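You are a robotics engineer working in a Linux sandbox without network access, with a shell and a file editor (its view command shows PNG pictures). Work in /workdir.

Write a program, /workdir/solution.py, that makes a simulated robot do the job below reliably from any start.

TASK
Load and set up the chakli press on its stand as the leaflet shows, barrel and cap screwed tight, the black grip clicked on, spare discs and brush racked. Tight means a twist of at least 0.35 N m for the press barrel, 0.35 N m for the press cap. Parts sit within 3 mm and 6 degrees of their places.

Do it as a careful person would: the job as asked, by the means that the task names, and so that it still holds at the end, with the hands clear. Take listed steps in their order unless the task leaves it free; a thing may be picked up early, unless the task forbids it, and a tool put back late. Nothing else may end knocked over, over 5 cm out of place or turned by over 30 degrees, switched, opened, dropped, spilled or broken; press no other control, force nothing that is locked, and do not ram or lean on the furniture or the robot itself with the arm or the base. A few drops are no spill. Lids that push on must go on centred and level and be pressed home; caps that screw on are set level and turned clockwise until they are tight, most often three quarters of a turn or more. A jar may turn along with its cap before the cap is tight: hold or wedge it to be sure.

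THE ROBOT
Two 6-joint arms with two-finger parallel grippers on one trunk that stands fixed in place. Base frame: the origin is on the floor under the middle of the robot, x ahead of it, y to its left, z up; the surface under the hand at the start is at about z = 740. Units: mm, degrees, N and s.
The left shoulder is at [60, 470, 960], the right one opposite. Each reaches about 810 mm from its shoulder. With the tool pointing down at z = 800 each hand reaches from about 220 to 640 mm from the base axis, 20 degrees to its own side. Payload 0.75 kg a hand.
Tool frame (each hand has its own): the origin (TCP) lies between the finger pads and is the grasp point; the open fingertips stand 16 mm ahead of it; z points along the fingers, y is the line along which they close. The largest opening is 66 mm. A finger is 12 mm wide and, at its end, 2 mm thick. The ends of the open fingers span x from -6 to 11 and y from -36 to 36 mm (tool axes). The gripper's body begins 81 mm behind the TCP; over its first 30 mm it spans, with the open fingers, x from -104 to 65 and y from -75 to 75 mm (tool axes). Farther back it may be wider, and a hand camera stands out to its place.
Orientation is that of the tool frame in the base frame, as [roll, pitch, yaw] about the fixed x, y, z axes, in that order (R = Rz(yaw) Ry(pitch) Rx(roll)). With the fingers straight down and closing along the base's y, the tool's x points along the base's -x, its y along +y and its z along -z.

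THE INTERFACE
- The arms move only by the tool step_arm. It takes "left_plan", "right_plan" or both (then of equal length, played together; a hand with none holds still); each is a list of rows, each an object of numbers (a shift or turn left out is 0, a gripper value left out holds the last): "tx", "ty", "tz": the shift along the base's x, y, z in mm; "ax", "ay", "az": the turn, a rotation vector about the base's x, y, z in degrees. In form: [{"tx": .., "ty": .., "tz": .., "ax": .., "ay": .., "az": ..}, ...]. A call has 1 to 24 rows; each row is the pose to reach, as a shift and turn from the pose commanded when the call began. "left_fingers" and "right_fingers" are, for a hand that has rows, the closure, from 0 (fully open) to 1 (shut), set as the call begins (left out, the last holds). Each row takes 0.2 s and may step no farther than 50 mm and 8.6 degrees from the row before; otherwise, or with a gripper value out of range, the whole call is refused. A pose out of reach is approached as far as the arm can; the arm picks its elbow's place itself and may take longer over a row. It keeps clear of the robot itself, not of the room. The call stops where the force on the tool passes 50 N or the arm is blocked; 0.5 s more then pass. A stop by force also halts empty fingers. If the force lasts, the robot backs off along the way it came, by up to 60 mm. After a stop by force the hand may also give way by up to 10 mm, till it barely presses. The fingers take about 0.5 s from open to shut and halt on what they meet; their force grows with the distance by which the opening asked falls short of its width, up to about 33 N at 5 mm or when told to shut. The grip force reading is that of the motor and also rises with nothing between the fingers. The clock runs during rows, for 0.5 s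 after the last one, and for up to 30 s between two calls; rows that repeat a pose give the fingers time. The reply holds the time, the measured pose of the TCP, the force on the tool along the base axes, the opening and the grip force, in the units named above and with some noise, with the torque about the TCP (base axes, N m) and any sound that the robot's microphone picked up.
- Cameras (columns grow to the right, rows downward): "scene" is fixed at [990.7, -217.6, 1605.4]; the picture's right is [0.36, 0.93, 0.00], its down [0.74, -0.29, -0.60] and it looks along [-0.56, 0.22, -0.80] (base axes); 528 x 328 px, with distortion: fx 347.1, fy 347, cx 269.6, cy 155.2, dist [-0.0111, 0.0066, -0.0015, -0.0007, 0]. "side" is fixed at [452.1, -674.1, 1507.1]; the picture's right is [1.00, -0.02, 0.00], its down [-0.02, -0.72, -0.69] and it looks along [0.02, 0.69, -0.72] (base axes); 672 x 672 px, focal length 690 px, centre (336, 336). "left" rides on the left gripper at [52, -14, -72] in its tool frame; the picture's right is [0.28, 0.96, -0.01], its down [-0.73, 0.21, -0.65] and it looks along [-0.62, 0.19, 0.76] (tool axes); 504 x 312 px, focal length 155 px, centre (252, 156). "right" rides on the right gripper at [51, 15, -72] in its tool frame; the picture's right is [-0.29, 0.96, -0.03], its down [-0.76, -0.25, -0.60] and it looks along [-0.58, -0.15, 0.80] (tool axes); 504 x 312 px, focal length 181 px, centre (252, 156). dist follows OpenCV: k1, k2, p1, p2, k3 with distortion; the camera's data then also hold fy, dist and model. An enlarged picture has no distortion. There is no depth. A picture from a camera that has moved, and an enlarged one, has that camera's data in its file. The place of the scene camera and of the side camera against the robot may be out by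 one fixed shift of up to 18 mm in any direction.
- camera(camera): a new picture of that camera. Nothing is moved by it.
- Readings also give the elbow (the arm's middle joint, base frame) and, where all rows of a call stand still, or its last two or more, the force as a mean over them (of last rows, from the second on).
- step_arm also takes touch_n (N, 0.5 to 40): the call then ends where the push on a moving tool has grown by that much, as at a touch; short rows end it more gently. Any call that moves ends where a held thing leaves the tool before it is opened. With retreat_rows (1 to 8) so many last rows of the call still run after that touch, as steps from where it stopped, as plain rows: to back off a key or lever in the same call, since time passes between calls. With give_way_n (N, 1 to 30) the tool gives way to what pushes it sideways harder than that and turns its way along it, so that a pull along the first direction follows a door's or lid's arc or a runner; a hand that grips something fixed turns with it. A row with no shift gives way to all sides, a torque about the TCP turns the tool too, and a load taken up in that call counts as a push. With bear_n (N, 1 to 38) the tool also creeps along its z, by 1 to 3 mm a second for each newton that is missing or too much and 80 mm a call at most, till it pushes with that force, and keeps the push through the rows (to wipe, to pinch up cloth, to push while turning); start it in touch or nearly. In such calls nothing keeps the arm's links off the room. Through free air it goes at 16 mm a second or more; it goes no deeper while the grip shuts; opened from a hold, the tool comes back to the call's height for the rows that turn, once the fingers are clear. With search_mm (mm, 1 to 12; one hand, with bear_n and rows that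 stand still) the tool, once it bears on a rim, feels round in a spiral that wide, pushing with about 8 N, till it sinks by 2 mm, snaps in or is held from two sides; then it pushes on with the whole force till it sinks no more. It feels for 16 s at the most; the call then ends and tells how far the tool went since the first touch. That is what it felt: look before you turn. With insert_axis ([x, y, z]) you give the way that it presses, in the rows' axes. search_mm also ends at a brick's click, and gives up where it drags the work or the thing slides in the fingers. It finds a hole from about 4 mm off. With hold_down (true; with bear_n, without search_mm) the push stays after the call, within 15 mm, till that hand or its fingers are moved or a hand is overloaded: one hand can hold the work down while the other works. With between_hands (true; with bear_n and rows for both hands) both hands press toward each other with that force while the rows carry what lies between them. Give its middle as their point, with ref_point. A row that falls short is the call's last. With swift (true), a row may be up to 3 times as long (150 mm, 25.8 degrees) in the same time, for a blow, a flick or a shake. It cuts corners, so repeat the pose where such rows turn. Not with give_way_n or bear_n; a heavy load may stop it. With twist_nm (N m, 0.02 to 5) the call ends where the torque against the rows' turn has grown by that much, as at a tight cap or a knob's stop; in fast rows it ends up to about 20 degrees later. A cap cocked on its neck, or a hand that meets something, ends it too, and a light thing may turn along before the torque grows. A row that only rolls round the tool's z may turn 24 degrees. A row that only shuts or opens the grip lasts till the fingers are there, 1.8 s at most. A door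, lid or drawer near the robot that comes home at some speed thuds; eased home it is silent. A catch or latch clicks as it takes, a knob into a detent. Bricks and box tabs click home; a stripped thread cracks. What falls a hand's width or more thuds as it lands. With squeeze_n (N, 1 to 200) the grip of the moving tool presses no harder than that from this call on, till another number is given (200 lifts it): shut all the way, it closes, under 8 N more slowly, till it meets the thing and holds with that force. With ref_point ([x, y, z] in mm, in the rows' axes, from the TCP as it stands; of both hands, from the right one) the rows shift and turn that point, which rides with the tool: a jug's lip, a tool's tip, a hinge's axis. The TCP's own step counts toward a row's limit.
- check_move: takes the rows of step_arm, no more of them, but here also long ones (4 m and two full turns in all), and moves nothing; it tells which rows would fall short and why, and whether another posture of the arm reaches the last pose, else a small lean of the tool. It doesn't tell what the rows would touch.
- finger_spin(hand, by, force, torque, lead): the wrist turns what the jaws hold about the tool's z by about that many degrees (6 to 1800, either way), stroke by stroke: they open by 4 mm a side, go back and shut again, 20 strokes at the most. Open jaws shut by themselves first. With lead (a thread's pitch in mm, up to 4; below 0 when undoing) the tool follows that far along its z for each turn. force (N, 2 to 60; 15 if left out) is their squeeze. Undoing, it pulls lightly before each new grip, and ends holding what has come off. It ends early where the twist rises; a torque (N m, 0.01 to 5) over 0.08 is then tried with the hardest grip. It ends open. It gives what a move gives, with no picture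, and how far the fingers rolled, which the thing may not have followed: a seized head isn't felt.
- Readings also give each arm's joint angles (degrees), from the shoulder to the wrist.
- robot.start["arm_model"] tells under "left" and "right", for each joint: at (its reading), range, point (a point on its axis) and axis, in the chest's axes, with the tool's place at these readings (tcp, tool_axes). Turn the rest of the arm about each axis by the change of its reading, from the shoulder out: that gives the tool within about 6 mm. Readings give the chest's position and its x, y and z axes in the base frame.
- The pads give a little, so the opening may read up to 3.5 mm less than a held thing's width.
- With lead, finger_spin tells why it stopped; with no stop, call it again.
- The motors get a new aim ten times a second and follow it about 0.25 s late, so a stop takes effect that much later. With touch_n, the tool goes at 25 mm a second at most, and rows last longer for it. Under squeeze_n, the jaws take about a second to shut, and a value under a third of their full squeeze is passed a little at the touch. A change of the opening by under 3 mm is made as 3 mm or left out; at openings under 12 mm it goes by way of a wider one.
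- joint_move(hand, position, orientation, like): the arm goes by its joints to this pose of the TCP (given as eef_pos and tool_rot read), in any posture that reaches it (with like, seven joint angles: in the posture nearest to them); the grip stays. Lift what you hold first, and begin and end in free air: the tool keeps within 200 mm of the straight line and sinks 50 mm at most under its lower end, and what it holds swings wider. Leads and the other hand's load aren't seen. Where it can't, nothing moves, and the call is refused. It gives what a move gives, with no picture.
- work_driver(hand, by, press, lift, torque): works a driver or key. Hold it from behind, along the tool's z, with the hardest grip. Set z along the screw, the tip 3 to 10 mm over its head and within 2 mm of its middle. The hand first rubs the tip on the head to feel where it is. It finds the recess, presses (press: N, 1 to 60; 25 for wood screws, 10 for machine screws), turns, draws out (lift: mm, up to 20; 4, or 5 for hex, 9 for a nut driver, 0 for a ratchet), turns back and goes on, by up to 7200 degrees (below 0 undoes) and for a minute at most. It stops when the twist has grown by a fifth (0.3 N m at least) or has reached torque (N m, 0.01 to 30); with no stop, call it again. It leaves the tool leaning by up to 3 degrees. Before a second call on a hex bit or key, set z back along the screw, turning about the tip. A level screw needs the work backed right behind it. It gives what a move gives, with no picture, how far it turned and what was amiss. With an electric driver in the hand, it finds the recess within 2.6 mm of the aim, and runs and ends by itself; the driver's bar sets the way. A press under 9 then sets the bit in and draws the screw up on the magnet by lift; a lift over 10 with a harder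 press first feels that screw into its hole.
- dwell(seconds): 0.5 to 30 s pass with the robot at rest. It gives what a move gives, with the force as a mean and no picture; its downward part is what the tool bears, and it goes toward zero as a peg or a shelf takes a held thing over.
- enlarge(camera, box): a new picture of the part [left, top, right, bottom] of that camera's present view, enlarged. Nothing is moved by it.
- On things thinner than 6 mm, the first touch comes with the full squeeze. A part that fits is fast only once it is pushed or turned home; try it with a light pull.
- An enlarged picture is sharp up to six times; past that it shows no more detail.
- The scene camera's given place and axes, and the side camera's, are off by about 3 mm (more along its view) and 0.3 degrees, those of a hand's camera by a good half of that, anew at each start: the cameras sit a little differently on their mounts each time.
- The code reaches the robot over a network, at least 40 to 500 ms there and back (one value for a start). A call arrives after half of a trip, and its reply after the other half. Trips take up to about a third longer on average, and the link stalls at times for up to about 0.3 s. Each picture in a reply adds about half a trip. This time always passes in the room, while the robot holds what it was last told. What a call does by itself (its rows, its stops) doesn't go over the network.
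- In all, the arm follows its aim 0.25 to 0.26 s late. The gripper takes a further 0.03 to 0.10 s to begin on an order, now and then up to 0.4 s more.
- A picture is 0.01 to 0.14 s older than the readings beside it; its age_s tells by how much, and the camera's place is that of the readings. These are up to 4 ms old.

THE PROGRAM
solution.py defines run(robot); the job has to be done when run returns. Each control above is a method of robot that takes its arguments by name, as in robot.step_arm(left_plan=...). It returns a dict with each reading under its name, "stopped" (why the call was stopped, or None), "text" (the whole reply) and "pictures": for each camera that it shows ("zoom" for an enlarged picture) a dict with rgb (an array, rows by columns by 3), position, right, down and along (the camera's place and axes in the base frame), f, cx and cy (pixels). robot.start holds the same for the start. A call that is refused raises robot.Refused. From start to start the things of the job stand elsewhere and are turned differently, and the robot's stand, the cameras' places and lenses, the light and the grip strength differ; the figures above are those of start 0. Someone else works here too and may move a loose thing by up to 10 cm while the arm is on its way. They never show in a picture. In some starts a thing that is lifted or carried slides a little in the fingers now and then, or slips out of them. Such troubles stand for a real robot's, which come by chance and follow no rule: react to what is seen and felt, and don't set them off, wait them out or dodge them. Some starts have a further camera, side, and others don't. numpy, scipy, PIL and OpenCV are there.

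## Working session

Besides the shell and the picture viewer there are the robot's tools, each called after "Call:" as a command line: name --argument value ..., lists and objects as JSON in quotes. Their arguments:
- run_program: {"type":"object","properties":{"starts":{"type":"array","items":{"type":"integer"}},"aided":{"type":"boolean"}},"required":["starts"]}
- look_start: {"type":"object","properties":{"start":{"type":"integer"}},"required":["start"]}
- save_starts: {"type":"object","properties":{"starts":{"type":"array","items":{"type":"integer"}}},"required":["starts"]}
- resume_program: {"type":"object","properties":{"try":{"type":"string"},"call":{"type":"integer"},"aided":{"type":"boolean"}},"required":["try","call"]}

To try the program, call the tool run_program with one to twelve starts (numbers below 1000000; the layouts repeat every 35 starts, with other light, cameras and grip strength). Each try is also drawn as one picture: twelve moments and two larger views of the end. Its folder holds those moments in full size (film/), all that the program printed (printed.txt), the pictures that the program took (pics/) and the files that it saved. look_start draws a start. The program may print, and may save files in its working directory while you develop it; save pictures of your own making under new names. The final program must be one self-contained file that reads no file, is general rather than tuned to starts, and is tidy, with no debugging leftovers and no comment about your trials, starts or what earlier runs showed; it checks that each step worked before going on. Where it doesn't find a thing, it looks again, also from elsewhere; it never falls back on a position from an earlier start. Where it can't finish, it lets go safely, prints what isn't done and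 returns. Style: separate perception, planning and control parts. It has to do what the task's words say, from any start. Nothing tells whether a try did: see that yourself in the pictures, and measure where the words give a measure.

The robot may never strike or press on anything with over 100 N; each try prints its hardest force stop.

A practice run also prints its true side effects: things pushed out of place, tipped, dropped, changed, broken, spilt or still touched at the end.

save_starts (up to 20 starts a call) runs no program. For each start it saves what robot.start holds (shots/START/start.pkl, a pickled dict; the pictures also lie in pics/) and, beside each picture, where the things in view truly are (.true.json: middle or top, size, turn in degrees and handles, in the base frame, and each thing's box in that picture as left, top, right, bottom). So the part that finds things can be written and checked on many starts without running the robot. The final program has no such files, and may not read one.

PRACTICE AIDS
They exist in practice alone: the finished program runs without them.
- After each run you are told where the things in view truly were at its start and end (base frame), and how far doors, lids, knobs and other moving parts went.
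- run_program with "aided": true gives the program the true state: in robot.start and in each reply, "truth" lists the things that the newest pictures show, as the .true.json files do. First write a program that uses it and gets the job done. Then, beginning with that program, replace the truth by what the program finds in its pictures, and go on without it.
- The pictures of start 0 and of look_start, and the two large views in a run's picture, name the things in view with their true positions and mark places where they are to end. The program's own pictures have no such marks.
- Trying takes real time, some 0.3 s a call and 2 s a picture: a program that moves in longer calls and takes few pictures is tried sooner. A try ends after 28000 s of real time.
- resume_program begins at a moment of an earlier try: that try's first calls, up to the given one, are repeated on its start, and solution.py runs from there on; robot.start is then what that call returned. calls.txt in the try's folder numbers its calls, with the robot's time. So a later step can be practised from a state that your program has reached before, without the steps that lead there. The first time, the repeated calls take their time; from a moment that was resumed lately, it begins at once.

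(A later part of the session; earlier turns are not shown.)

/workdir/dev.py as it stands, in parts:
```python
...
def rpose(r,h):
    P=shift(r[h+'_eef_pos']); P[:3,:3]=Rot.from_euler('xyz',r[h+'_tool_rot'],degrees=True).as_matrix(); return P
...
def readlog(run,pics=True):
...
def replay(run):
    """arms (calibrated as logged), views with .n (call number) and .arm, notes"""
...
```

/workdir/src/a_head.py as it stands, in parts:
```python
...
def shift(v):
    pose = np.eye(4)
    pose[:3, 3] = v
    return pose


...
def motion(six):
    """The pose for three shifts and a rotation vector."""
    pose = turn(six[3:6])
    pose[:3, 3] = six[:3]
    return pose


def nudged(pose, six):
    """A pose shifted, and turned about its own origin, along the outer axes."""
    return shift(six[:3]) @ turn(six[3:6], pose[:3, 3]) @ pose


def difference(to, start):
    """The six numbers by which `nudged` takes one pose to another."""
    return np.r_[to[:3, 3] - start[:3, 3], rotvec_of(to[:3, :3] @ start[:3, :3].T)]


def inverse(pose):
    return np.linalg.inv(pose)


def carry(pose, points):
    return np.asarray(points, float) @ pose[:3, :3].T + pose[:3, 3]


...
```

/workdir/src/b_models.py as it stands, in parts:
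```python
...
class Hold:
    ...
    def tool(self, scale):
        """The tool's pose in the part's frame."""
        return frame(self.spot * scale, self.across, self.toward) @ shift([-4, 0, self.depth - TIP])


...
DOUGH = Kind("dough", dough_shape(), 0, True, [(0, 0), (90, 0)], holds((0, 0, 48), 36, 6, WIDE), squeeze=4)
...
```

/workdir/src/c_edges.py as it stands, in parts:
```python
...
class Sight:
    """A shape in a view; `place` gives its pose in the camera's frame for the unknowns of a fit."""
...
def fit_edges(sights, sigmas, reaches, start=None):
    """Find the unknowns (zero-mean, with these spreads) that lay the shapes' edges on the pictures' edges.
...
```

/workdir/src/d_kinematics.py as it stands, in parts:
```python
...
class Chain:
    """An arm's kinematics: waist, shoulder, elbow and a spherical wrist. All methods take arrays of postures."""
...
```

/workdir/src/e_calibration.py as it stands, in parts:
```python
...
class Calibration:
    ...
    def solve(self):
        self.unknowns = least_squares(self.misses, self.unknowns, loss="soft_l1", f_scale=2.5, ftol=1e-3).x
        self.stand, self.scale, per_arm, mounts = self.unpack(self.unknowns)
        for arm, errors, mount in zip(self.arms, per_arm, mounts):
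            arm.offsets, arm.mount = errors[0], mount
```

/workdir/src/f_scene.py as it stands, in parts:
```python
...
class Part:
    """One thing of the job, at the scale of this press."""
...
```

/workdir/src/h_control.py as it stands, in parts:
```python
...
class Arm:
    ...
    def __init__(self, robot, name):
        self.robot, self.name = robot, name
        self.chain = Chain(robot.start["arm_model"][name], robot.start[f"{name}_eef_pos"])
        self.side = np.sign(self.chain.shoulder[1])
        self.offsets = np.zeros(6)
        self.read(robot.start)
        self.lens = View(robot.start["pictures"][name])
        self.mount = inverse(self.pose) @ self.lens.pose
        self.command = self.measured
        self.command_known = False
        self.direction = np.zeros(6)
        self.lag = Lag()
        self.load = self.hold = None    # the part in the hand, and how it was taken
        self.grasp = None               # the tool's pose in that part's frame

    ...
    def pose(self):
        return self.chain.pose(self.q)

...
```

Call:
run_program --starts '[33,12]' --aided true

```text
start 33: the program ran to its end; ended at 840 s after 409 calls; force stops 0; side effects: press barrel was dropped, not set down; picture: runs/012_start33/film.png
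truly, at the start (base frame, mm): press stand middle [377.0, 43.0, 761.0], turned -4.0 degrees; steel press disc middle [384.0, -268.0, 773.0], turned 95.0 degrees; steel press disc middle [414.0, -265.0, 773.0], turned 95.0 degrees; steel press disc middle [444.0, -262.0, 773.0], turned 95.0 degrees; steel press disc middle [474.0, -260.0, 773.0], turned 95.0 degrees; steel press disc middle [504.0, -257.0, 773.0], turned 95.0 degrees; steel press disc middle [534.0, -254.0, 773.0], turned 95.0 degrees; six sided press ring middle [544.0, 175.0, 760.0], turned 4.0 degrees; brass star disc middle [333.0, -175.0, 760.0], turned -81.0 degrees; dough roll middle [278.0, 199.0, 767.0], turned -64.0 degrees; press plunger middle [540.0, 261.0, 795.0], turned 124.0 degrees; steel wing grip middle [362.0, 322.0, 762.0], turned 72.0 degrees; blue disc brush middle [494.0, -176.0, 793.0], turned -129.0 degrees; press barrel middle [588.0, 404.0, 773.0], turned 78.0 degrees; press cap middle [451.0, 236.0, 765.0], turned 81.0 degrees; black palm grip middle [415.0, -193.0, 764.0], turned -125.0 degrees
truly, at the end (base frame, mm): press stand middle [348.0, -5.0, 761.0], turned -5.0 degrees; steel press disc middle [384.0, -268.0, 773.0], turned 95.0 degrees; steel press disc middle [414.0, -265.0, 773.0], turned 95.0 degrees; steel press disc middle [444.0, -262.0, 773.0], turned 95.0 degrees; steel press disc middle [474.0, -260.0, 773.0], turned 95.0 degrees; steel press disc middle [504.0, -257.0, 773.0], turned 95.0 degrees; steel press disc middle [534.0, -254.0, 773.0], turned 95.0 degrees; six sided press ring middle [346.0, -34.0, 766.0], turned -65.0 degrees; brass star disc middle [347.0, -34.0, 764.0], turned -74.0 degrees; dough roll middle [278.0, 199.0, 767.0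], turned -64.0 degrees; press plunger middle [540.0, 261.0, 795.0], turned 124.0 degrees; steel wing grip middle [362.0, 322.0, 762.0], turned 72.0 degrees; blue disc brush middle [494.0, -176.0, 793.0], turned -129.0 degrees; press barrel middle [304.0, -56.0, 797.0], turned 75.0 degrees; press cap middle [451.0, 236.0, 765.0], turned 81.0 degrees; black palm grip middle [415.0, -193.0, 764.0], turned -125.0 degrees
CRASH ^^^^^^^^^^^
  File "solution.py", line 1702, in refind
    self.find_missing(near)
    ~~~~~~~~~~~~~~~~~^^^^^^
  File "solution.py", line 1697, in find_missing
    raise Stuck("not found: " + ", ".join(part.name for part in self.scene.parts if part.pose is None))
<run_path>.Stuck: not found: barrel

start 12: the program ran to its end; ended at 1110 s after 543 calls; force stops 0; side effects: press top on the floor; picture: runs/012_start12/film.png
truly, at the start (base frame, mm): press stand middle [391.0, -2.0, 764.0], turned -15.0 degrees; steel press disc middle [375.0, -305.0, 775.0], turned 98.0 degrees; steel press disc middle [404.0, -301.0, 775.0], turned 98.0 degrees; steel press disc middle [432.0, -298.0, 775.0], turned 98.0 degrees; steel press disc middle [461.0, -294.0, 775.0], turned 98.0 degrees; steel press disc middle [490.0, -290.0, 775.0], turned 98.0 degrees; steel press disc middle [518.0, -286.0, 775.0], turned 98.0 degrees; six sided press ring middle [515.0, 289.0, 763.0], turned -69.0 degrees; brass star disc middle [331.0, -221.0, 764.0], turned -70.0 degrees; dough roll middle [576.0, 410.0, 770.0], turned -17.0 degrees; press plunger middle [393.0, 421.0, 797.0], turned 74.0 degrees; steel wing grip middle [327.0, 306.0, 765.0], turned 85.0 degrees; blue disc brush middle [473.0, -211.0, 795.0], turned 55.0 degrees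; press barrel middle [482.0, 381.0, 780.0], turned -129.0 degrees; press cap middle [454.0, 230.0, 768.0], turned -150.0 degrees; black palm grip middle [408.0, -184.0, 767.0], turned 133.0 degrees
truly, at the end (base frame, mm): press stand middle [345.0, -14.0, 764.0], turned -20.0 degrees; steel press disc middle [375.0, -305.0, 775.0], turned 98.0 degrees; steel press disc middle [404.0, -301.0, 775.0], turned 98.0 degrees; steel press disc middle [432.0, -298.0, 775.0], turned 98.0 degrees; steel press disc middle [461.0, -294.0, 775.0], turned 98.0 degrees; steel press disc middle [490.0, -290.0, 775.0], turned 98.0 degrees; steel press disc middle [518.0, -286.0, 775.0], turned 98.0 degrees; six sided press ring middle [335.0, -41.0, 769.0], turned -80.0 degrees; brass star disc middle [335.0, -42.0, 768.0], turned -50.0 degrees; dough roll middle [336.0, -42.0, 797.0], turned -54.0 degrees; press plunger middle [330.0, -63.0, 869.0], turned 35.0 degrees; steel wing grip middle [292.0, 26.0, 770.0], turned 85.0 degrees; blue disc brush middle [473.0, -211.0, 795.0], turned 55.0 degrees; press barrel middle [335.0, -41.0, 815.0], turned 152.0 degrees; press cap middle [395.0, 232.0, 16.0], turned -118.0 degrees; black palm grip middle [408.0, -184.0, 767.0], turned 133.0 degrees
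CRASH ~~~~~~~~^^^^^^
  File "solution.py", line 1702, in refind
    self.find_missing(near)
    ~~~~~~~~~~~~~~~~~^^^^^^
  File "solution.py", line 1697, in find_missing
    raise Stuck("not found: " + ", ".join(part.name for part in self.scene.parts if part.pose is None))
<run_path>.Stuck: not found: cap
```

```bash
cd /workdir && ./lg 012_start33 118 | grep -vE "found|settle|see (ring|star|stand)|^ " | head -50| cut -c1-170; echo; ./lg 012_start12 118 | grep -vE "found|settle|see (ring|star|stand)|^ " | head -130| cut -c1-170
```

```text
121 stand shift [-30. -50. -0.] [] 10.57 0.75
121 drag [-30. -50. -0.] 0.24
129 closed stand gap 56.1 of 56.42 [0.3 -0.0 -1.0 0.1 0.0 0.0]
130 dragged [1.46 0.8 1.8 0.4 -0.4 -0.2] 57.0
136 stand now [1.73 1.5 0.5 0. 0. -0.3]
136 stand shift [0. 0. 0.] [] 0.83 0.83
136 STEP ring 0.55 left [0. 0. 14.] [0. -0.1 -0.9] False [34. 53. 60. -8. 64. 71.]
145 closed ring gap 57.7 of 58.43 [0.4 0.1 0.1 -0.0 -0.0 0.2]
147 held ring 0.85 700 57.7 [-0.0 0.1 0.0] [0.0 -0.4 -0.1]
152 rim [0.09 0.7 -3.2] [-0.0 -0. -0.1]
153 rim2 [0.09 -0.4 -6.7] [-0.1 -0.0 -0.1]
154 down [0.17 -0.6 0.0] [0.0 -0.2 -0.0]
159 STEP star disc 0.67 right [0. 0. 1.2] [0. 0. -1.] False [-48. 29. 107. 0. 44. 2.]
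170 closed star disc gap 43.7 of 45.33 [1.3 0.1 1.1 -0.1 0.3 -0.0]
172 held star disc 0.89 238 43.7 [0.5 -0.1 0.1] [0.0 -0.0 0.1]
180 STEP barrel 4.76 left [0. 0. 34.] [-0.7 0. -0.6] False [-10. 59. 66. 55. 80. -137.]
184 see barrel 0.77 600 [0.1 0.4 0.8] [-0.2 0.0 -0.3]
186 see barrel 0.73 640 [0.1 -0.0 -0.0] [-0.2 0.0 -0.0]
186 see barrel 0.75 1242 [0.0 -0.0 -0.0] [-0.1 0.0 -0.0]
189 closed barrel gap 46.8 of 47.85 [-0.6 -0.8 -1.0 -0.0 -0.0 -0.2]
192 held barrel 0.73 520 46.8 [0.1 0.2 -0.5] [0.3 -0.3 0.3]
197 rim [9.09 6.8 8.9] [-0.3 0.7 1.4]
198 rim2 [8.31 8.2 0.6] [0.2 1.0 1.4]
202 rim [9.73 6.7 8.7] [-0.1 0.5 1.2]
203 rim2 [9.08 6.4 3.7] [-0.4 0.6 1.4]
207 rim [7.49 8.5 6.8] [0.1 0.9 1.5]
208 rim2 [8.39 9.0 0.6] [0.4 0.8 1.6]
212 rim [7.88 8.0 7.7] [0.0 0.8 1.7]
213 rim2 [7.93 7.0 1.8] [-0.1 0.9 1.4]
217 rim [7.91 8.3 7.6] [0.1 1.0 1.5]
218 rim2 [8.09 8.6 1.6] [0.0 1.0 1.5]
222 rim [8.7 6.94 13.2] [-0.3 0.8 1.6]
223 rim2 [8.45 6.7 7.3] [-0.5 1.0 1.4]
227 rim [9.2 7.02 12.2] [-0.4 0.6 1.5]
228 rim2 [8.42 9.0 5.8] [-0. 1.0 1.8]
232 rim [8.95 8.1 10.1] [0.1 0.8 1.3]
233 rim2 [7.63 8.5 5.7] [-0.0 0.8 1.5]
237 rim [8.59 7. 9.7] [-0.1 0.8 1.2]
238 rim2 [8.69 7.9 5.6] [0.0 0.8 1.3]
242 rim [7.88 9.2 9.6] [0.3 0.6 1.6]
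243 rim2 [8.49 8.6 4.9] [0.0 0.6 1.5]
243 MISHAP the barrel did not go in
259 STEP barrel 3.91 left [0. 0. 34.] [-0.7 0. -0.6] False [41. 58. 54. 39. 74. -122.]
264 see barrel 0.77 612 [0.3 -0.2 1.0] [-0.1 0.1 -0.4]
266 see barrel 0.74 640 [-0.1 -0.3 -0.3] [-0.2 0.3 -0.0]
266 see barrel 0.76 1252 [-0.1 -0.2 -0.2] [-0.2 0.3 -0.0]
274 closed barrel gap 46.8 of 47.85 [0.0 1.1 1.9 -0.3 -0.4 -1.1]
276 held barrel 0.73 485 46.8 [0.2 0.0 -0.1] [0.1 -0.6 0.1]
279 rim [1.99 -0.3 33.8] [0.1 1.0 1.0]
280 rim2 [1.55 -0.3 33.8] [0.0 1.3 1.2]

121 stand shift [-50. -10. -0.] [] 6.62 0.38
121 drag [-50. -10. -0.] 0.1
129 closed stand gap 51.5 of 54.01 [0.5 0.7 0.6 -0.0 0.2 0.1]
130 dragged [15.63 -6.7 3.8 0.3 -0.8 -2.1] 53.9
131 dragged [15.04 -6.6 3.8 0.4 -0.9 -2.4] 53.9
132 dragged [8.17 -5.0 4.1 0.2 -1.0 -3.2] 54.1
133 dragged [1.56 -1.2 4.3 0.0 -0.9 -3.2] 54.6
139 stand now [5.12 -2.2 0.1 0. 0. -5.3]
139 stand shift [0. 0. 0.] [] 0.4 0.4
139 STEP ring 0.43 left [0. 0. 14.] [0. -0.1 -0.9] False [21. 37. 91. 4. 45. -21.]
148 closed ring gap 55.0 of 55.94 [0.3 0.8 -0.5 -0.2 -0.1 -0.1]
150 held ring 0.83 707 55.0 [0.1 0.1 0.1] [0.1 -0.3 0.0]
155 rim [0.3 1.16 0.7] [0.0 -0.0 0.3]
156 rim2 [0.45 0.5 -0.0] [0.0 -0.1 0.0]
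158 rim [-0.05 0.5 -3.7] [0.2 0.1 -0.1]
159 rim2 [0.41 -0.1 -6.1] [0.0 0.0 -0.1]
160 down [0.49 -0.0 0.0] [-0.0 0.0 -0.0]
165 STEP star disc 0.79 right [0. 0. 1.2] [0. 0. -1.] False [-42. 25. 115. 0. 40. -2.]
175 closed star disc gap 41.8 of 43.4 [-0.58 -0.0 0.1 -0.1 -0.1 -0.1]
177 held star disc 0.91 240 41.8 [-0.3 -0.1 0.4] [-0.1 -0.4 0.1]
185 STEP barrel 4.4 left [0. 0. 34.] [0.87 0. -0.5] False [1. 29. 112. 46. 35. 99.]
189 see barrel 0.71 710 [0.3 1.0 1.3] [0.0 0.0 -0.0]
191 see barrel 0.72 577 [-0.0 -0.4 -0.] [-0.4 -0.4 0.1]
191 see barrel 0.74 1155 [0.0 -0.2 0.0] [-0.1 -0.1 0.0]
194 closed barrel gap 44.6 of 45.82 [-0.6 0.3 -0.4 0.1 -0.1 -0.1]
197 held barrel 0.72 582 44.6 [-0.7 0.1 -0.2] [-0.0 0.7 0.1]
202 rim [-0.07 0.5 -4.7] [0.1 -0.1 -0.0]
203 rim2 [1.15 0.1 -4.9] [0.0 -0.4 0.0]
204 down [1.24 0.0 4.4] [0.0 -0.9 0.1]
209 see barrel 0.7 682 [0.5 0.09 4.3] [0.1 0.2 0.0]
209 stroke [-57.39 37.1 73.8 -0. 68.9 142.8]
214 see barrel 0.73 635 [0.3 0.0 4.3] [0.3 -0.1 -0.0]
216 see barrel 0.76 632 [-0.3 0.2 0.0] [0.4 -0.1 -0.0]
216 see barrel 0.75 1265 [-0.1 0.1 0.0] [0.3 -0.1 -0.0]
220 closed barrel gap 45.1 of 45.82 [-0.8 -0.9 -0.5 0.0 0.0 -0.0]
221 STOPPED step_arm stopped in row 6 (right hand): the torque grew by the amount asked; the commanded pose is now the measured one
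221 turn 20 17.5 [0.06 0.1 -0.0] [1.6 3. 5.2] 89.0 [-1.0 -0.1] 44.6
222 STOPPED step_arm stopped in row 3 (right hand): the torque grew by the amount asked; the commanded pose is now the measured one
222 turn 23 18.5 [0.07 0.1 0.] [0.9 3.2 4.5] 89.0 [-0.9 -0.2] 44.6
223 STOPPED step_arm stopped in row 3 (right hand): the torque grew by the amount asked; the commanded pose is now the measured one
223 turn 26 19.1 [0.04 0.1 -0.0] [2. 2.9 5.] 89.0 [-0.7 -0.2] 44.6
224 STOPPED step_arm stopped in row 3 (right hand): the torque grew by the amount asked; the commanded pose is now the measured one
224 turn 29 19.8 [0.11 0.0 -0.0] [1.8 1.9 5.1] 88.9 [-0.6 -0.3] 44.6
225 STOPPED step_arm stopped in row 3 (right hand): the torque grew by the amount asked; the commanded pose is now the measured one
225 turn 32 20.7 [0.12 0.0 -0.0] [1.1 1.2 4.4] 88.9 [-0.7 -0.5] 44.6
226 STOPPED step_arm stopped in row 3 (right hand): the torque grew by the amount asked; the commanded pose is now the measured one
226 turn 35 22.0 [0.14 0.0 -0.0] [0.3 1.1 4.1] 89.1 [-0.8 -0.5] 44.6
227 STOPPED step_arm stopped in row 3 (right hand): the torque grew by the amount asked; the commanded pose is now the measured one
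227 turn 38 22.4 [0.13 0.0 -0.1] [1.2 1.7 6.] 89.0 [-0.9 -0.7] 44.6
228 STOPPED step_arm stopped in row 3 (right hand): the torque grew by the amount asked; the commanded pose is now the measured one
228 turn 41 23.2 [0.15 -0.0 -0.1] [0.8 1.2 5.2] 89.1 [-0.9 -0.8] 44.6
229 STOPPED step_arm stopped in row 3 (right hand): the torque grew by the amount asked; the commanded pose is now the measured one
229 turn 44 23.6 [0.12 0.0 -0.0] [0.9 2. 5.1] 89.1 [-1.0 -1.0] 44.6
230 STOPPED step_arm stopped in row 3 (right hand): the torque grew by the amount asked; the commanded pose is now the measured one
230 turn 47 24.4 [0.1 0.06 -0.0] [0.7 2.1 5.3] 89.1 [-1.1 -1.1] 44.6
231 STOPPED step_arm stopped in row 3 (right hand): the torque grew by the amount asked; the commanded pose is now the measured one
231 turn 50 25.5 [0.11 0.0 -0.0] [0.7 1.4 4.9] 89.1 [-1.2 -1.0] 44.6
232 STOPPED step_arm stopped in row 3 (right hand): the torque grew by the amount asked; the commanded pose is now the measured one
232 turn 53 26.2 [0.09 0.0 -0.0] [0.4 0.9 5.4] 89.0 [-1.3 -1.3] 44.6
233 STOPPED step_arm stopped in row 3 (right hand): the torque grew by the amount asked; the commanded pose is now the measured one
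233 turn 56 27.0 [0.1 0.04 -0.0] [1. 2.8 4.9] 89.1 [-1.4 -1.3] 44.6
234 STOPPED step_arm stopped in row 3 (right hand): the torque grew by the amount asked; the commanded pose is now the measured one
234 turn 59 27.6 [0.12 0.0 -0.0] [0.5 0.8 5.8] 89.1 [-1.6 -1.5] 44.6
235 STOPPED step_arm stopped in row 3 (right hand): the torque grew by the amount asked; the commanded pose is now the measured one
235 turn 62 28.4 [0.1 0. -0.06] [0.4 1.7 5.4] 89.0 [-1.7 -1.6] 44.6
236 held barrel 0.72 665 44.6 [0.3 -0.1 -4.0] [0.1 0.1 -0.]
242 see barrel 0.66 627 [0.4 -0.8 -1.0] [-0.1 -0.0 -0.0]
242 in stand [0.81 -29.8 4.5]
242 STEP dough 3.2 left [0. 0. 48.] [0.17 0. -0.9] False [6. 38. 84. 1. 47. -4.]
248 see dough 0.86 395 [-0.8 1.0 0.3] [0.0 -0.1 0.]
250 see dough 0.83 392 [0.8 0.0 0.5] [0.0 -0.2 0.0]
250 see dough 0.85 787 [0.4 0.0 0.2] [0.0 -0.2 0.0]
254 closed dough gap 28.3 of 34.72 [-0.9 0.5 -2.5 0.1 -0.4 -0.0]
254 MISHAP the fingers did not close on the dough
268 STEP dough 3.2 left [0. 0. 48.] [0.17 0. -0.9] False [6. 39. 84. 1. 47. -4.]
270 see dough 0.85 395 [0.0 1.1 1.2] [-0.0 -0.2 0.0]
272 see dough 0.82 392 [-0.1 -0.1 0.0] [0.0 -0.2 0.0]
272 see dough 0.85 787 [-0.0 -0.0 0.0] [-0. -0.2 0.0]
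275 closed dough gap 29.1 of 34.72 [-0.5 -0.5 -0.5 0.0 0.1 0.2]
275 MISHAP the fingers did not close on the dough
289 STEP dough 3.2 left [0. 0. 48.] [0.17 0. -0.9] False [6. 39. 84. 1. 47. -4.]
291 see dough 0.85 395 [0.0 0.7 0.9] [-0. -0.2 0.0]
293 see dough 0.82 392 [-0.2 0.1 0.1] [-0.0 -0.2 0.0]
293 see dough 0.84 787 [-0.1 0.0 0.1] [-0.0 -0.2 0.0]
296 closed dough gap 29.8 of 34.72 [0.2 -0.1 0.1 -0.0 0.3 0.0]
299 held dough 0.54 300 29.8 [-4.9 0.5 2.0] [-1.6 -5.1 0.2]
307 see dough 0.1 145 [0.68 1.3 -0.6] [-0.8 0.5 0.]
307 STEP plunger 0.47 left [0. 0. 62.] [0.2 0. -0.9] False [17. 13. 125. -23. 44. 104.]
310 see plunger 0.7 522 [-0.4 -1.17 1.3] [0.9 -0.3 -0.0]
312 see plunger 0.7 520 [0.63 -0.1 -0.3] [1.1 -0.4 -0.0]
312 see plunger 0.7 1042 [0.32 -0. -0.2] [0.9 -0.4 -0.0]
315 closed plunger gap 8.2 of 9.26 [-0.4 -0.1 -0.1 -0. -0.2 0.2]
318 held plunger 0.7 440 8.2 [0.11 0.0 0.4] [-0.3 -1.7 0.0]
332 see plunger 0.25 420 [1.8 -8.5 4.2] [2.4 0.6 0.]
332 STEP wing grip 1.16 left [38. 0. 3.] [-0.1 0. -0.9] False [42. 22. 120. -9. 43. -45.]
335 see wing grip 0.68 667 [0.4 1.2 0.7] [-1.1 0.5 -0.3]
337 see wing grip 0.62 620 [0.1 -0.2 0.0] [-0.0 1.5 -0.2]
337 see wing grip 0.65 1287 [0.0 -0.0 -0.0] [-0.7 0.4 -0.0]
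340 closed wing grip gap 16.5 of 16.01 [-0.7 -0.3 0.1 0.0 0.2 -0.0]
342 held wing grip 0.63 500 16.3 [-1.2 0.1 0.6] [1. 1.1 -0.7]
347 rim [7.94 6.5 5.2] [-0.4 -0.5 1.6]
348 rim2 [10.75 6.7 5.1] [-1.0 -0.8 2.]
352 rim [6.3 4.54 4.7] [-0.6 -0.3 1.3]
353 rim2 [7.94 3.9 5.0] [-1.1 -0.6 1.5]
357 rim [6.61 4.5 4.9] [-0.4 -0.5 1.1]
358 rim2 [9.08 5.1 5.] [-1.0 -0.9 1.6]
362 rim [5.66 4.5 4.5] [-0.4 -0.4 1.1]
363 rim2 [8. 4.05 4.9] [-1. -0.9 1.4]
367 rim [6.2 4.06 4.7] [-0.5 -0.5 1.5]
368 rim2 [8.37 4.1 4.9] [-1.2 -0.9 1.4]
372 rim [5.67 3.3 4.7] [-0.5 -0.4 1.1]
373 rim2 [6.58 3.0 4.7] [-0.9 -0.8 1.4]
377 rim [5.37 2.4 5.1] [-0.5 -0.5 0.9]
378 rim2 [7.49 2.5 5.2] [-1.1 -0.8 1.2]
382 rim [5.89 4.4 3.1] [-0.4 -0.4 1.4]
383 rim2 [7.04 3.8 2.6] [-0.7 -0.6 1.5]
387 rim [3.57 2.4 1.8] [-0.2 -0.2 0.6]
388 rim2 [5.48 2.5 0.6] [-0.7 -0.6 1.2]
392 rim [2.68 2.0 0.4] [-0.0 0. 0.8]
393 rim2 [4.65 1.3 -0.6] [-0.5 -0.5 0.8]
393 MISHAP the wing grip did not go in
409 STEP wing grip 3.44 left [38. 0. 3.] [-0.1 0. -0.9] False [71. 45. 75. -10. 60. -70.]
414 see wing grip 0.71 620 [0.5 1.5 0.1] [-0.3 0.3 0.2]
416 see wing grip 0.7 537 [0.14 -0.2 0.6] [-1.5 -2.4 0.5]
416 see wing grip 0.69 1105 [0.0 -0.0 0.3] [-1.0 -1.4 0.2]
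420 closed wing grip gap 16.3 of 16.01 [-0.9 1.4 -1.9 -0.2 -0.1 0.0]
422 held wing grip 0.61 450 16.5 [-0.4 -0.3 -1.4] [1. 3.6 0.4]
427 rim [4.05 3.0 2.8] [-0.3 -0.5 0.6]
428 rim2 [2.51 -1.1 0.4] [-0.9 -0.4 0.2]
432 rim [-1.32 1.0 -6.0] [0.5 0.3 -0.1]
```

```bash
cd /workdir && ./lg 012_start33 190 198; ./lg 012_start12 318 332; ./lg 012_start12 432 500 | grep -v found | head -60; cat > /tmp/c.py <<'E'
import sys; sys.path.insert(0,'/workdir')
from dev import *
i=-1
for n,k,r in readlog('012_start33',False):
    if n=='note':
        if 189<=i<=197 and k=='lag': print(i,'q',r[1].round(),'miss',r[1]-r[4])
        continue
    i+=1
    if 190<=i<=195: print(i,r['text'][:160].replace('\n','|'))
E
python /tmp/c.py; ls runs/012_start12/ov | tr '\n' ' '; ls runs/012_start12/film
```

```text
192 held barrel 0.73 520 46.8 [0.1 0.2 -0.5] [0.3 -0.3 0.3]
193 see stand 0.92 [88] [0.3 -0.1 0.2 0.3]
194 settle [7.99 9.1 10.8 0.4 1.2 2.1]
196 settle [8.81 7.0 10.5 -0.1 1. 1.5]
197 rim [9.09 6.8 8.9] [-0.3 0.7 1.4]
198 rim2 [8.31 8.2 0.6] [0.2 1.0 1.4]
318 held plunger 0.7 440 8.2 [0.11 0.0 0.4] [-0.3 -1.7 0.0]
319 see stand 0.82 [222] [0.4 -0.0 1.1 0.0]
320 settle [1.93 -0.1 6.9 -0.2 -0.8 -0.1]
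322 settle [2.52 -1.0 6.5 -0.8 -0.8 -0.2]
324 settle [2.17 0.0 6.7 -0.4 -0.3 0.2]
326 settle [1.84 -0.8 6.4 -0.5 -0.4 -0.0]
327 settle [3.94 -3.3 19.7 -1.5 -1.6 -0.4]
332 see plunger 0.25 420 [1.8 -8.5 4.2] [2.4 0.6 0.]
332 STEP wing grip 1.16 left [38. 0. 3.] [-0.1 0. -0.9] False [42. 22. 120. -9. 43. -45.]
432 rim [-1.32 1.0 -6.0] [0.5 0.3 -0.1]
433 rim2 [-0.54 0.2 -8.1] [0.0 0.1 -0.1]
434 down [-3.31 -1.7 -4.2] [0.1 0.3 -0.3]
439 see wing grip 0.18 280 [3.4 -3.4 -4.6] [0.8 0.9 3.3]
439 STEP cap 1.33 left [0. 0. 10.] [0.1 0. -0.9] False [33. 35. 97. -8. 42. 49.]
443 see cap 0.81 595 [-0.3 0.5 0.4] [0.1 -0.6 -0.0]
445 see cap 0.79 580 [0.2 0.1 0.1] [0.1 -0.5 -0.]
445 see cap 0.8 1175 [0.12 0.0 0.0] [0.1 -0.5 -0.0]
446 settle [-0.97 -0.1 -1.0 0.1 0.2 0.0]
448 closed cap gap 53.0 of 54.01 [0.8 -0.2 -0.1 -0.2 0.2 0.0]
450 held cap 0.73 552 53.0 [-0.2 0.1 -0.1] [0.1 -0.2 -0.0]
451 see stand 0.88 [188] [-0.1 0.2 -0.4 -0.0]
452 settle [-1.25 -0.6 -2.2 0.2 0.4 -0.0]
454 settle [-0.76 0.6 -2.5 0.2 0.2 0.1]
455 rim [-0.36 -0.1 -6.9] [0.1 0.1 -0.3]
456 rim2 [-0.19 0.5 -9.2] [0.2 -0.0 -0.0]
457 down [-0.18 -3.7 6.4] [-0.7 -0.1 -0.1]
459 SOUND heard: thud
462 see cap 0.34 430 [-1.6 1.5 -12.0] [0.5 -0.2 0.0]
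462 stroke [-57.38 36.8 73.6 -0. 69.5 142.6]
467 see cap 0.28 475 [3.5 2.4 0.0] [2.3 2.4 -0.0]
190 clock: 358.0|left_eef_pos: [461.8, 194.9, 847.5]|left_tool_rot: [-169.6, -3.5, 41.9]|left_ft_force: [1.0, -0.9, 0.1]|left_ft_torque: [0.03, 0.19, 0.03]|left_fin
191 clock: 361.0|left_eef_pos: [337.8, -28.5, 832.1]|left_tool_rot: [174.1, -46.6, 3.5]|left_ft_force: [0.2, -3.5, -0.7]|left_ft_torque: [0.07, 0.06, 0.16]|left_fin
191 q [ 75.  45.  78. -59.  57. -74.] miss [-1.14 -1.32 -0.04  2.61  0.98 -2.25]
192 1.45 times; it has an f, cx and cy of its own
193 1.18 times; it has an f, cx and cy of its own
194 clock: 363.6|left_eef_pos: [339.7, -27.5, 820.3]|left_tool_rot: [173.4, -46.9, 4.8]|left_ft_force: [-2.1, 6.6, 0.1]|left_ft_torque: [0.07, 0.06, 0.16]|left_fing
194 q [ 75.  46.  78. -60.  57. -71.] miss [-1.23 -1.63  0.03  2.77  1.23 -2.37]
195 clock: 365.3|left_eef_pos: [339.7, -26.0, 818.5]|left_tool_rot: [174.2, -46.8, 3.9]|left_ft_force: [-0.8, 0.0, -2.3]|left_ft_torque: [0.06, 0.08, 0.14]|left_fin
195 q [ 75.  46.  78. -60.  56. -72.] miss [-1.29 -1.02  0.3   2.4   0.85 -2.18]
196 q [ 75.  46.  78. -61.  56. -71.] miss [-1.28 -1.61  0.23  2.01  0.42 -1.85]
197 q [ 75.  47.  78. -61.  55. -70.] miss [-1.29 -1.79  0.21  1.8   0.4  -1.77]
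0087_spare_disc.jpg 0091_spare_disc.jpg 0095_spare_disc.jpg 0099_spare_disc.jpg 0103_spare_disc.jpg 0107_spare_disc.jpg 0111_brush.jpg 0117_plunger.jpg 0124_stand.jpg 0126_stand.jpg 0139_stand.jpg 0143_ring.jpg 0145_ring.jpg 0150_held.jpg 0151_stand.jpg 0165_ring.jpg 0170_star_disc.jpg 0172_star_disc.jpg 0177_held.jpg 0178_stand.jpg 0185_star_disc.jpg 0189_barrel.jpg 0191_barrel.jpg 0197_held.jpg 0198_stand.jpg 0209_barrel.jpg 0214_barrel.jpg 0216_barrel.jpg 0236_held.jpg 0241_stand.jpg 0242_barrel.jpg 0248_dough.jpg 0250_dough.jpg 0270_dough.jpg 0272_dough.jpg 0291_dough.jpg 0293_dough.jpg 0299_held.jpg 0300_stand.jpg 0307_dough.jpg 0310_plunger.jpg 0312_plunger.jpg 0318_held.jpg 0319_stand.jpg 0332_plunger.jpg 0335_wing_grip.jpg 0337_wing_grip.jpg 0342_held.jpg 0343_stand.jpg 0414_wing_grip.jpg 0416_wing_grip.jpg 0422_held.jpg 0423_stand.jpg 0439_wing_grip.jpg 0443_cap.jpg 0445_cap.jpg 0450_held.jpg 0451_stand.jpg 0462_cap.jpg 0467_cap.jpg 00_0s.png
01_48s.png
02_85s.png
03_112s.png
04_160s.png
05_255s.png
06_364s.png
07_512s.png
08_700s.png
09_822s.png
10_962s.png
11_1110s.png
```

```bash
cd /workdir && cat > ovs <<'E'
#!/usr/bin/env python
# ovs RUN n n n ... [RUN n n] : sheet of overlays (or raw pics) for call numbers
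import sys,glob,cv2,numpy as np
ims=[]
for a in sys.argv[1:]:
    if 'start' in a: run=a; continue
    f=glob.glob(f'/workdir/runs/{run}/film/{a[1:]}_*') if a[0]=='f' else (a[0]!='r' and glob.glob(f'/workdir/runs/{run}/ov/{int(a):04d}_*')) or glob.glob(f'/workdir/runs/{run}/pics/{int(a.lstrip("r")):03d}_*.png')
    im=cv2.imread(f[0]); k=min(504/im.shape[1],312/im.shape[0]); im=cv2.resize(im,None,fx=k,fy=k,interpolation=cv2.INTER_AREA); o=np.zeros((312,504,3),np.uint8); o[:im.shape[0],:im.shape[1]]=im; ims.append(o)
c=min(3,len(ims)) if len(ims)!=4 else 2; ims+=[ims[0]*0]*(-len(ims)%c)
cv2.imwrite('/workdir/v/a.jpg',np.vstack([np.hstack(ims[i:i+c]) for i in range(0,len(ims),c)]))
E
chmod +x ovs; ./ovs 012_start12 299 307 319 332 343 209; cat > /tmp/c.py <<'E'
import sys; sys.path.insert(0,'/workdir')
from dev import *
for run,a,b in (('012_start33',188,191),('012_start12',314,317)):
  i=-1
  for n,k,r in readlog(run,False):
    if n=='start': ch=Chain(r['arm_model']['left'],r['left_eef_pos'])
    if n=='note':
        if a<=i<=b and k=='lag': print(i,'q',r[1].round(),'miss',r[1]-r[4])
        continue
    i+=1
    if a<=i<=b and n=='step_arm' and len(k['left_plan'])>8:
        print(i,r['stopped'],r['text'][-200:].replace('\n','|')); P=np.array([nudged(rpose(last,'left'),np.array(list(x.values()))) for x in k['left_plan']]); print(ch.solve(P).round().astype(int).T, difference(rpose(r,'left'),P[-1]))
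    if 'left_eef_pos' in r: last=r
E
python /tmp/c.py
```

```text
188 q [ -10.   59.   65.   55.   81. -137.] miss [-0.11 -0.26  0.39  0.07  0.01  0.03]
190 None 7]|right_elbow: [69.0, -473.0, 1266.0]|left joints allow a turn about the tool's z of: [70.0, -270.0]|chest position: [-0.1, 0.1, 960.0]|chest axes: [[1.0, 0.0, 0.0], [0.0, 1.0, 0.0], [0.0, 0.0, 1.0]]
[[ -11  -11  -11  -11   -8   -4    0    4    8   12   16   20   24   28   32   37]
 [  55   52   50   47   45   43   42   40   40   39   38   38   38   37   37   40]
 [  67   68   68   68   68   68   67   67   68   68   68   69   69   70   70   72]
 [  56   56   56   56   52   47   42   36   31   26   20   15   10    4   -1   -6]
 [  80   81   82   84   84   85   86   87   86   87   86   85   84   83   81   78]
 [-132 -131 -129 -127 -123 -120 -116 -113 -111 -109 -107 -105 -104 -102 -100  -98]] [ 0.51 -3.08  1.98 -0.61  0.7  -1.1 ]
191 None ]|right_elbow: [69.0, -473.0, 1266.0]|left joints allow a turn about the tool's z of: [100.0, -240.0]|chest position: [-0.1, 0.1, 960.0]|chest axes: [[1.0, 0.0, 0.0], [0.0, 1.0, 0.0], [0.0, 0.0, 1.0]]
[[ 41  45  49  53  56  59  63  66  68  71  74  76  76  76  76]
 [ 41  42  42  43  44  42  42  44  45  45  43  45  46  46  46]
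 [ 72  73  74  74  75  75  76  76  76  77  77  77  78  78  78]
 [-11 -16 -21 -26 -31 -35 -39 -43 -47 -51 -55 -58 -59 -59 -59]
 [ 75  73  69  67  64  63  62  60  58  57  56  55  54  54  54]
 [-97 -95 -92 -89 -86 -84 -82 -79 -77 -74 -72 -70 -69 -68 -68]] [12.2  11.86  8.54  0.32  0.96  1.85]
191 q [ 75.  45.  78. -59.  57. -74.] miss [-1.14 -1.32 -0.04  2.61  0.98 -2.25]
314 q [ 17.  13. 124. -24.  44. 104.] miss [ 0.06  0.02 -0.04 -0.3   0.1   0.07]
316 None ]|right_elbow: [66.9, -473.1, 1266.0]|left joints allow a turn about the tool's z of: [240.0, -110.0]|chest position: [0.1, -0.1, 960.2]|chest axes: [[1.0, 0.0, 0.0], [0.0, 1.0, 0.0], [0.0, 0.0, 1.0]]
[[ 19  21  24  26  28  30  33  35  37  39  41  43  45]
 [ 10  13  15  17  18  20  20  22  23  24  26  27  28]
 [123 120 117 113 110 107 104 100  97  94  91  88  84]
 [-25 -25 -24 -24 -24 -23 -22 -21 -21 -20 -20 -19 -18]
 [ 45  47  47  48  49  50  52  54  55  56  57  58  60]
 [102  98  95  93  89  86  83  80  77  74  71  68  64]] [-4.02  3.19 -6.46  0.63  0.57  0.42]
317 None ]|right_elbow: [66.9, -473.1, 1266.0]|left joints allow a turn about the tool's z of: [210.0, -140.0]|chest position: [0.1, -0.1, 960.2]|chest axes: [[1.0, 0.0, 0.0], [0.0, 1.0, 0.0], [0.0, 0.0, 1.0]]
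[[ 48  50  52  54  56  58  60  62  64  66  66  66  66]
 [ 29  30  31  32  34  34  35  36  37  38  39  39  39]
 [ 82  79  76  73  70  67  64  61  58  56  56  57  57]
 [-18 -17 -17 -16 -16 -15 -14 -14 -13 -13 -13 -13 -13]
 [ 61  62  63  64  65  67  69  70  72  72  72  71  71]
 [ 62  59  56  53  50  48  45  42  39  37  36  36  36]] [ 6.28  0.17  0.71 -0.1   0.5  -0.09]
317 q [ 64.  40.  55. -10.  72.  36.] miss [-0.17  0.06  0.17 -0.22  0.02  0.04]
```

View /workdir/v/a.jpg

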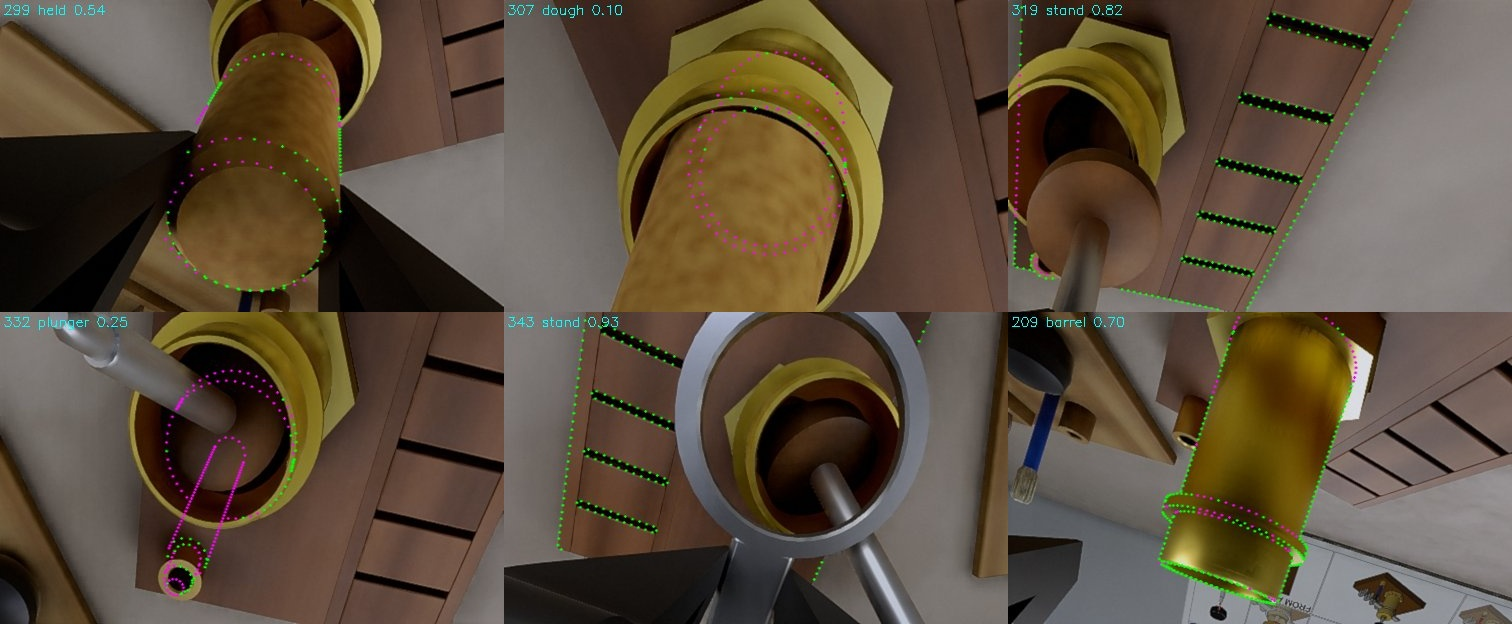

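```bash
cd /workdir && cat > tr.py <<'E'
import sys; sys.path.insert(0,'/workdir')
from dev import *
# tr.py RUN from to [name parts...]
run,a,b=sys.argv[1],int(sys.argv[2]),int(sys.argv[3]); i=-1
for n,k,r in readlog(run,False):
    if n=='note': continue
    i+=1
    if not a<=i<=b: continue
    if n in('enlarge','camera'): print(i,*[f"{w}{[int(x) for x in t['centre']]} t{t['tilt']} y{t['yaw']:.0f} z{[int(x) for x in t['foot_top_z']]}" for w in sys.argv[4:] for t in r.get('truth',[]) if w in t['name']])
    else:
        h=k.get('hand') or ('left' if 'left_plan' in k else 'right'); print(i,n[:5],len(k.get(h+'_plan',[])),r[h+'_eef_pos'],'F',r[h+'_ft_force'],'gap',r[h+'_finger_gap'],r[h+'_grasp_force'],{x:round(v,2) for x,v in k.items() if isinstance(v,(int,float))} or '')
E
python tr.py 012_start12 295 332 dough plunger barrel; python tr.py 012_start33 189 194
```

```text
295 step_ 7 [577.5, 407.1, 798.5] F [1.4, 0.8, 2.2] gap 55.0 0.0 
296 step_ 4 [577.0, 406.7, 796.7] F [-2.6, 0.9, 1.6] gap 29.8 4.0 {'left_fingers': 1.0, 'squeeze_n': 4}
297 step_ 14 [511.0, 129.1, 864.4] F [-7.3, 6.2, -0.5] gap 29.8 3.8 
298 step_ 14 [335.1, -45.7, 925.5] F [0.8, 0.1, 2.5] gap 29.8 4.5 
299 dough[335, -41, 900] t1 y-68 z[872, 928] plunger[393, 421, 797] t0 y74 z[754, 839] barrel[336, -40, 815] t0 y113 z[773, 857]
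300 dough[335, -41, 900] t1 y-68 z[872, 928] plunger[393, 421, 797] t0 y74 z[754, 839] barrel[336, -40, 815] t0 y113 z[773, 857]
301 step_ 5 [334.3, -43.2, 912.5] F [-6.0, 11.7, -0.9] gap 29.8 3.9 
302 step_ 9 [337.0, -44.6, 875.3] F [0.9, -2.4, 5.6] gap 29.9 4.2 
303 step_ 1 [336.7, -44.3, 874.3] F [-1.3, 2.1, -1.6] gap 29.8 3.3 
304 step_ 3 [336.8, -44.3, 874.3] F [-0.8, 0.4, -0.7] gap 54.7 0.1 {'left_fingers': 0.17}
305 step_ 7 [336.8, -44.6, 900.4] F [0.1, -2.0, -3.5] gap 54.7 0.2 
306 step_ 7 [336.3, -38.6, 960.5] F [0.9, -1.9, -2.2] gap 54.7 0.0 
307 dough[340, -47, 870] t34 y-71 z[836, 905] plunger[393, 421, 797] t0 y74 z[754, 839] barrel[335, -40, 815] t0 y111 z[773, 857]
308 step_ 2 [336.2, -38.3, 964.0] F [-0.7, 0.5, -3.4] gap 29.8 0.2 {'left_fingers': 0.56, 'squeeze_n': 200}
309 step_ 22 [392.1, 408.3, 904.5] F [5.1, -2.4, -1.6] gap 29.8 0.0 
310 dough[340, -47, 870] t34 y-71 z[836, 905] plunger[393, 421, 797] t0 y74 z[754, 839] barrel[335, -40, 815] t0 y111 z[773, 857]
311 step_ 6 [394.7, 413.2, 860.7] F [0.6, -1.1, 2.7] gap 29.8 0.1 
312 dough[340, -47, 870] t34 y-71 z[836, 905] plunger[393, 421, 797] t0 y74 z[754, 839] barrel[335, -40, 815] t0 y111 z[773, 857]
313 step_ 6 [395.6, 419.4, 843.7] F [-0.4, -0.5, 2.5] gap 29.8 0.0 
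314 step_ 8 [396.5, 419.5, 826.1] F [0.1, -1.2, 3.0] gap 29.8 0.1 
315 step_ 4 [396.8, 419.5, 825.9] F [0.5, -0.4, 2.3] gap 8.2 32.8 {'left_fingers': 1.0, 'squeeze_n': 200.0}
316 step_ 13 [446.6, 152.9, 886.6] F [-5.7, 5.3, -0.9] gap 8.2 32.8 
317 step_ 13 [338.7, -43.9, 938.0] F [-2.9, 7.8, -1.9] gap 8.2 33.4 
318 dough[335, -43, 800] t7 y-69 z[770, 830] plunger[338, -39, 908] t1 y-24 z[866, 951] barrel[331, -44, 818] t7 y111 z[772, 864]
319 dough[335, -43, 800] t7 y-69 z[770, 830] plunger[338, -39, 908] t1 y-24 z[866, 951] barrel[331, -44, 818] t7 y111 z[772, 864]
320 step_ 5 [340.0, -46.1, 933.7] F [-1.1, 4.5, 5.1] gap 8.3 32.2 
321 step_ 2 [339.9, -44.8, 933.7] F [-5.7, 10.1, -0.4] gap 8.3 33.1 
322 step_ 6 [340.5, -47.0, 933.3] F [2.4, -4.5, 12.7] gap 8.3 32.4 
323 step_ 2 [340.2, -46.2, 933.5] F [-4.3, 9.5, -1.2] gap 8.3 32.9 
324 step_ 6 [340.2, -45.8, 933.5] F [6.2, -11.7, 3.9] gap 8.3 33.0 
325 step_ 2 [339.9, -45.8, 933.5] F [-4.7, 10.9, -1.8] gap 8.3 32.9 
326 step_ 6 [339.9, -46.8, 933.2] F [1.9, -2.8, 7.8] gap 8.3 32.9 
327 step_ 8 [341.7, -49.5, 916.0] F [-2.4, 4.4, 15.5] gap 8.5 33.1 
328 step_ 1 [341.8, -49.1, 916.0] F [1.5, -2.7, 3.0] gap 8.3 32.8 
329 step_ 3 [341.6, -49.2, 915.9] F [2.3, -5.9, 0.7] gap 29.4 0.2 {'left_fingers': 0.56}
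330 step_ 7 [341.7, -49.7, 939.7] F [2.2, -4.0, -3.3] gap 29.4 0.1 
331 step_ 9 [328.1, -40.0, 998.5] F [6.2, -13.5, 2.6] gap 29.4 0.0 
332 dough[331, -45, 799] t7 y-69 z[769, 830] plunger[310, -53, 871] t32 y-7 z[822, 920] barrel[331, -44, 818] t7 y106 z[772, 864]
189 step_ 4 [587.0, 401.6, 782.9] F [-10.0, -1.3, 3.5] gap 46.8 32.9 {'left_fingers': 1.0, 'squeeze_n': 200.0}
190 step_ 16 [461.8, 194.9, 847.5] F [1.0, -0.9, 0.1] gap 46.8 32.7 
191 step_ 15 [337.8, -28.5, 832.1] F [0.2, -3.5, -0.7] gap 46.8 33.0 
192
193
194 step_ 7 [339.7, -27.5, 820.3] F [-2.1, 6.6, 0.1] gap 46.8 33.5 
```

```bash
cd /workdir && cat > /tmp/c.py <<'E'
import sys; sys.path.insert(0,'/workdir')
from dev import *
import collections,re
C=collections.Counter()
for run in ('012_start33','012_start12','011_start33','010_start8','010_start13','010_start15'):
  i=-1;prev=0
  for n,k,r in readlog(run,False):
    if n=='note':
        if k=='lag':
            m=np.abs((r[1]-r[4])[[0,3,5]]).max()
            if m>.7 and prev<.7 and r[6]>60: print(run,i,r[0],r[1].round(),r[1]-r[4])
            prev=m
        continue
    i+=1
    for l in r['text'].split('\n'): C[re.sub(r'[-\d.]+','',l)[:50]]+=1
    if i in(190,191) and run=='012_start33': R=np.array([list(x.values()) for x in k['left_plan']]); print(R[[0,1,-3,-2,-1]],r['clock'])
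print([k for k in C if not k.startswith(('left','right'))])
A,V,N=replay('012_start12'); v=[v for v in V if v.n==299][0]; sc=N['cal'][0][2]; p=Part(DOUGH,sc); T=v.pose@inverse(v.arm.mount)
P=T@inverse([h for h in DOUGH.holds if abs(h.toward[0]-.17)<.02][0].tool(sc)); c=carry(P,p.middle)
pl=lambda x:inverse(v.pose)@P@shift(p.middle)@motion(x)@np.diag([1+x[6],.87+x[7],1+x[8],1])@shift(-p.middle)
f=fit_edges([Sight(v,p.shape,pl)],[1,.5,1,2,3,0,.05,.05,.05],[4,2.5,1.5,1]); print(f.score,f.unknowns,v.gap/36/sc)
E
python /tmp/c.py
```

```text
012_start33 120 right [-36.  12. 122.  -4.  21.   6.] [ 0.32 -0.14 -0.07 -0.73  0.21  1.04]
[[   0.92    0.61   28.15   -0.02   -1.04   -0.11]
 [  -0.07    0.26   51.95   -0.1    -1.06   -0.12]
 [-110.63 -172.52   97.62   52.69   -4.55  -33.2 ]
 [-117.19 -188.31   91.9    57.72   -8.6   -35.53]
 [-125.71 -203.62   62.62   62.85  -11.66  -38.58]] 358.0
[[  -6.18  -18.31  -11.19    2.89   -4.46   -4.32]
 [ -12.89  -38.26  -16.6     5.16   -9.17   -8.74]
 [-136.17 -235.29  -20.2     1.96  -47.66  -45.04]
 [-136.2  -235.26  -23.94    1.97  -47.64  -45.03]
 [-136.2  -235.26  -23.94    1.97  -47.64  -45.03]] 361.0
012_start33 191 left [ 75.  45.  78. -59.  57. -74.] [-1.14 -1.32 -0.04  2.61  0.98 -2.25]
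012_start33 256 left [-20.  -9. 112.  -1.  77.   1.] [-0.01  0.49 -0.21 -0.5  -0.2   1.34]
012_start33 263 left [  38.   52.   51.   38.   83. -119.] [ 0.53  0.01  0.26  0.95 -0.4   0.63]
012_start33 338 left [-20.  -9. 112.  -0.  77.   1.] [ 0.    0.5  -0.13 -0.4  -0.31  1.23]
012_start33 360 left [ 61.   6.  87.  -1.  87. 102.] [ 0.35 -0.19  0.54 -0.66 -0.51  1.05]
012_start33 366 left [33. 31. 56. -2. 76. 73.] [ 0.17  0.52 -0.08 -0.73 -0.07  0.31]
012_start33 370 left [ 9. 15. 75. -1. 90. 49.] [ 0.6   0.3   0.22 -0.74 -0.38  1.18]
012_start33 386 left [  3.  17.  72.  -1.  91. -36.] [ 0.38  0.36  0.21 -0.75 -0.44  1.2 ]
012_start12 94 right [-24.  -4. 130.  -0.  29.  71.] [-0.24  0.05 -0.19  0.64  0.17 -0.75]
012_start12 245 right [ 20. -10. 113.  -0.  77.   1.] [ 0.43  0.25  0.33 -0.37 -0.6   0.9 ]
011_start33 86 right [-32. -10. 136.  -0.  29.  71.] [-0.46  0.11 -0.05  0.83 -0.2  -1.06]
011_start33 269 left [46. 47. 59. -1. 69.  6.] [-10.88  -2.11  -2.06  -7.06   4.89  56.51]
['clock: ', 'chest position: [, , ]', 'chest axes: [[, , ], [, , ], [, , ]]', ' times; it has an f, cx and cy of its own', 'stopped in row  (right hand): the torque grew by t', 'heard: thud', 'stopped in row  (left hand): the held thing left t']
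0.799846077168914 [ 1.18  0.24  1.11  0.04 -1.18  0.    0.01  0.02  0.03] 0.8582096052634585
```

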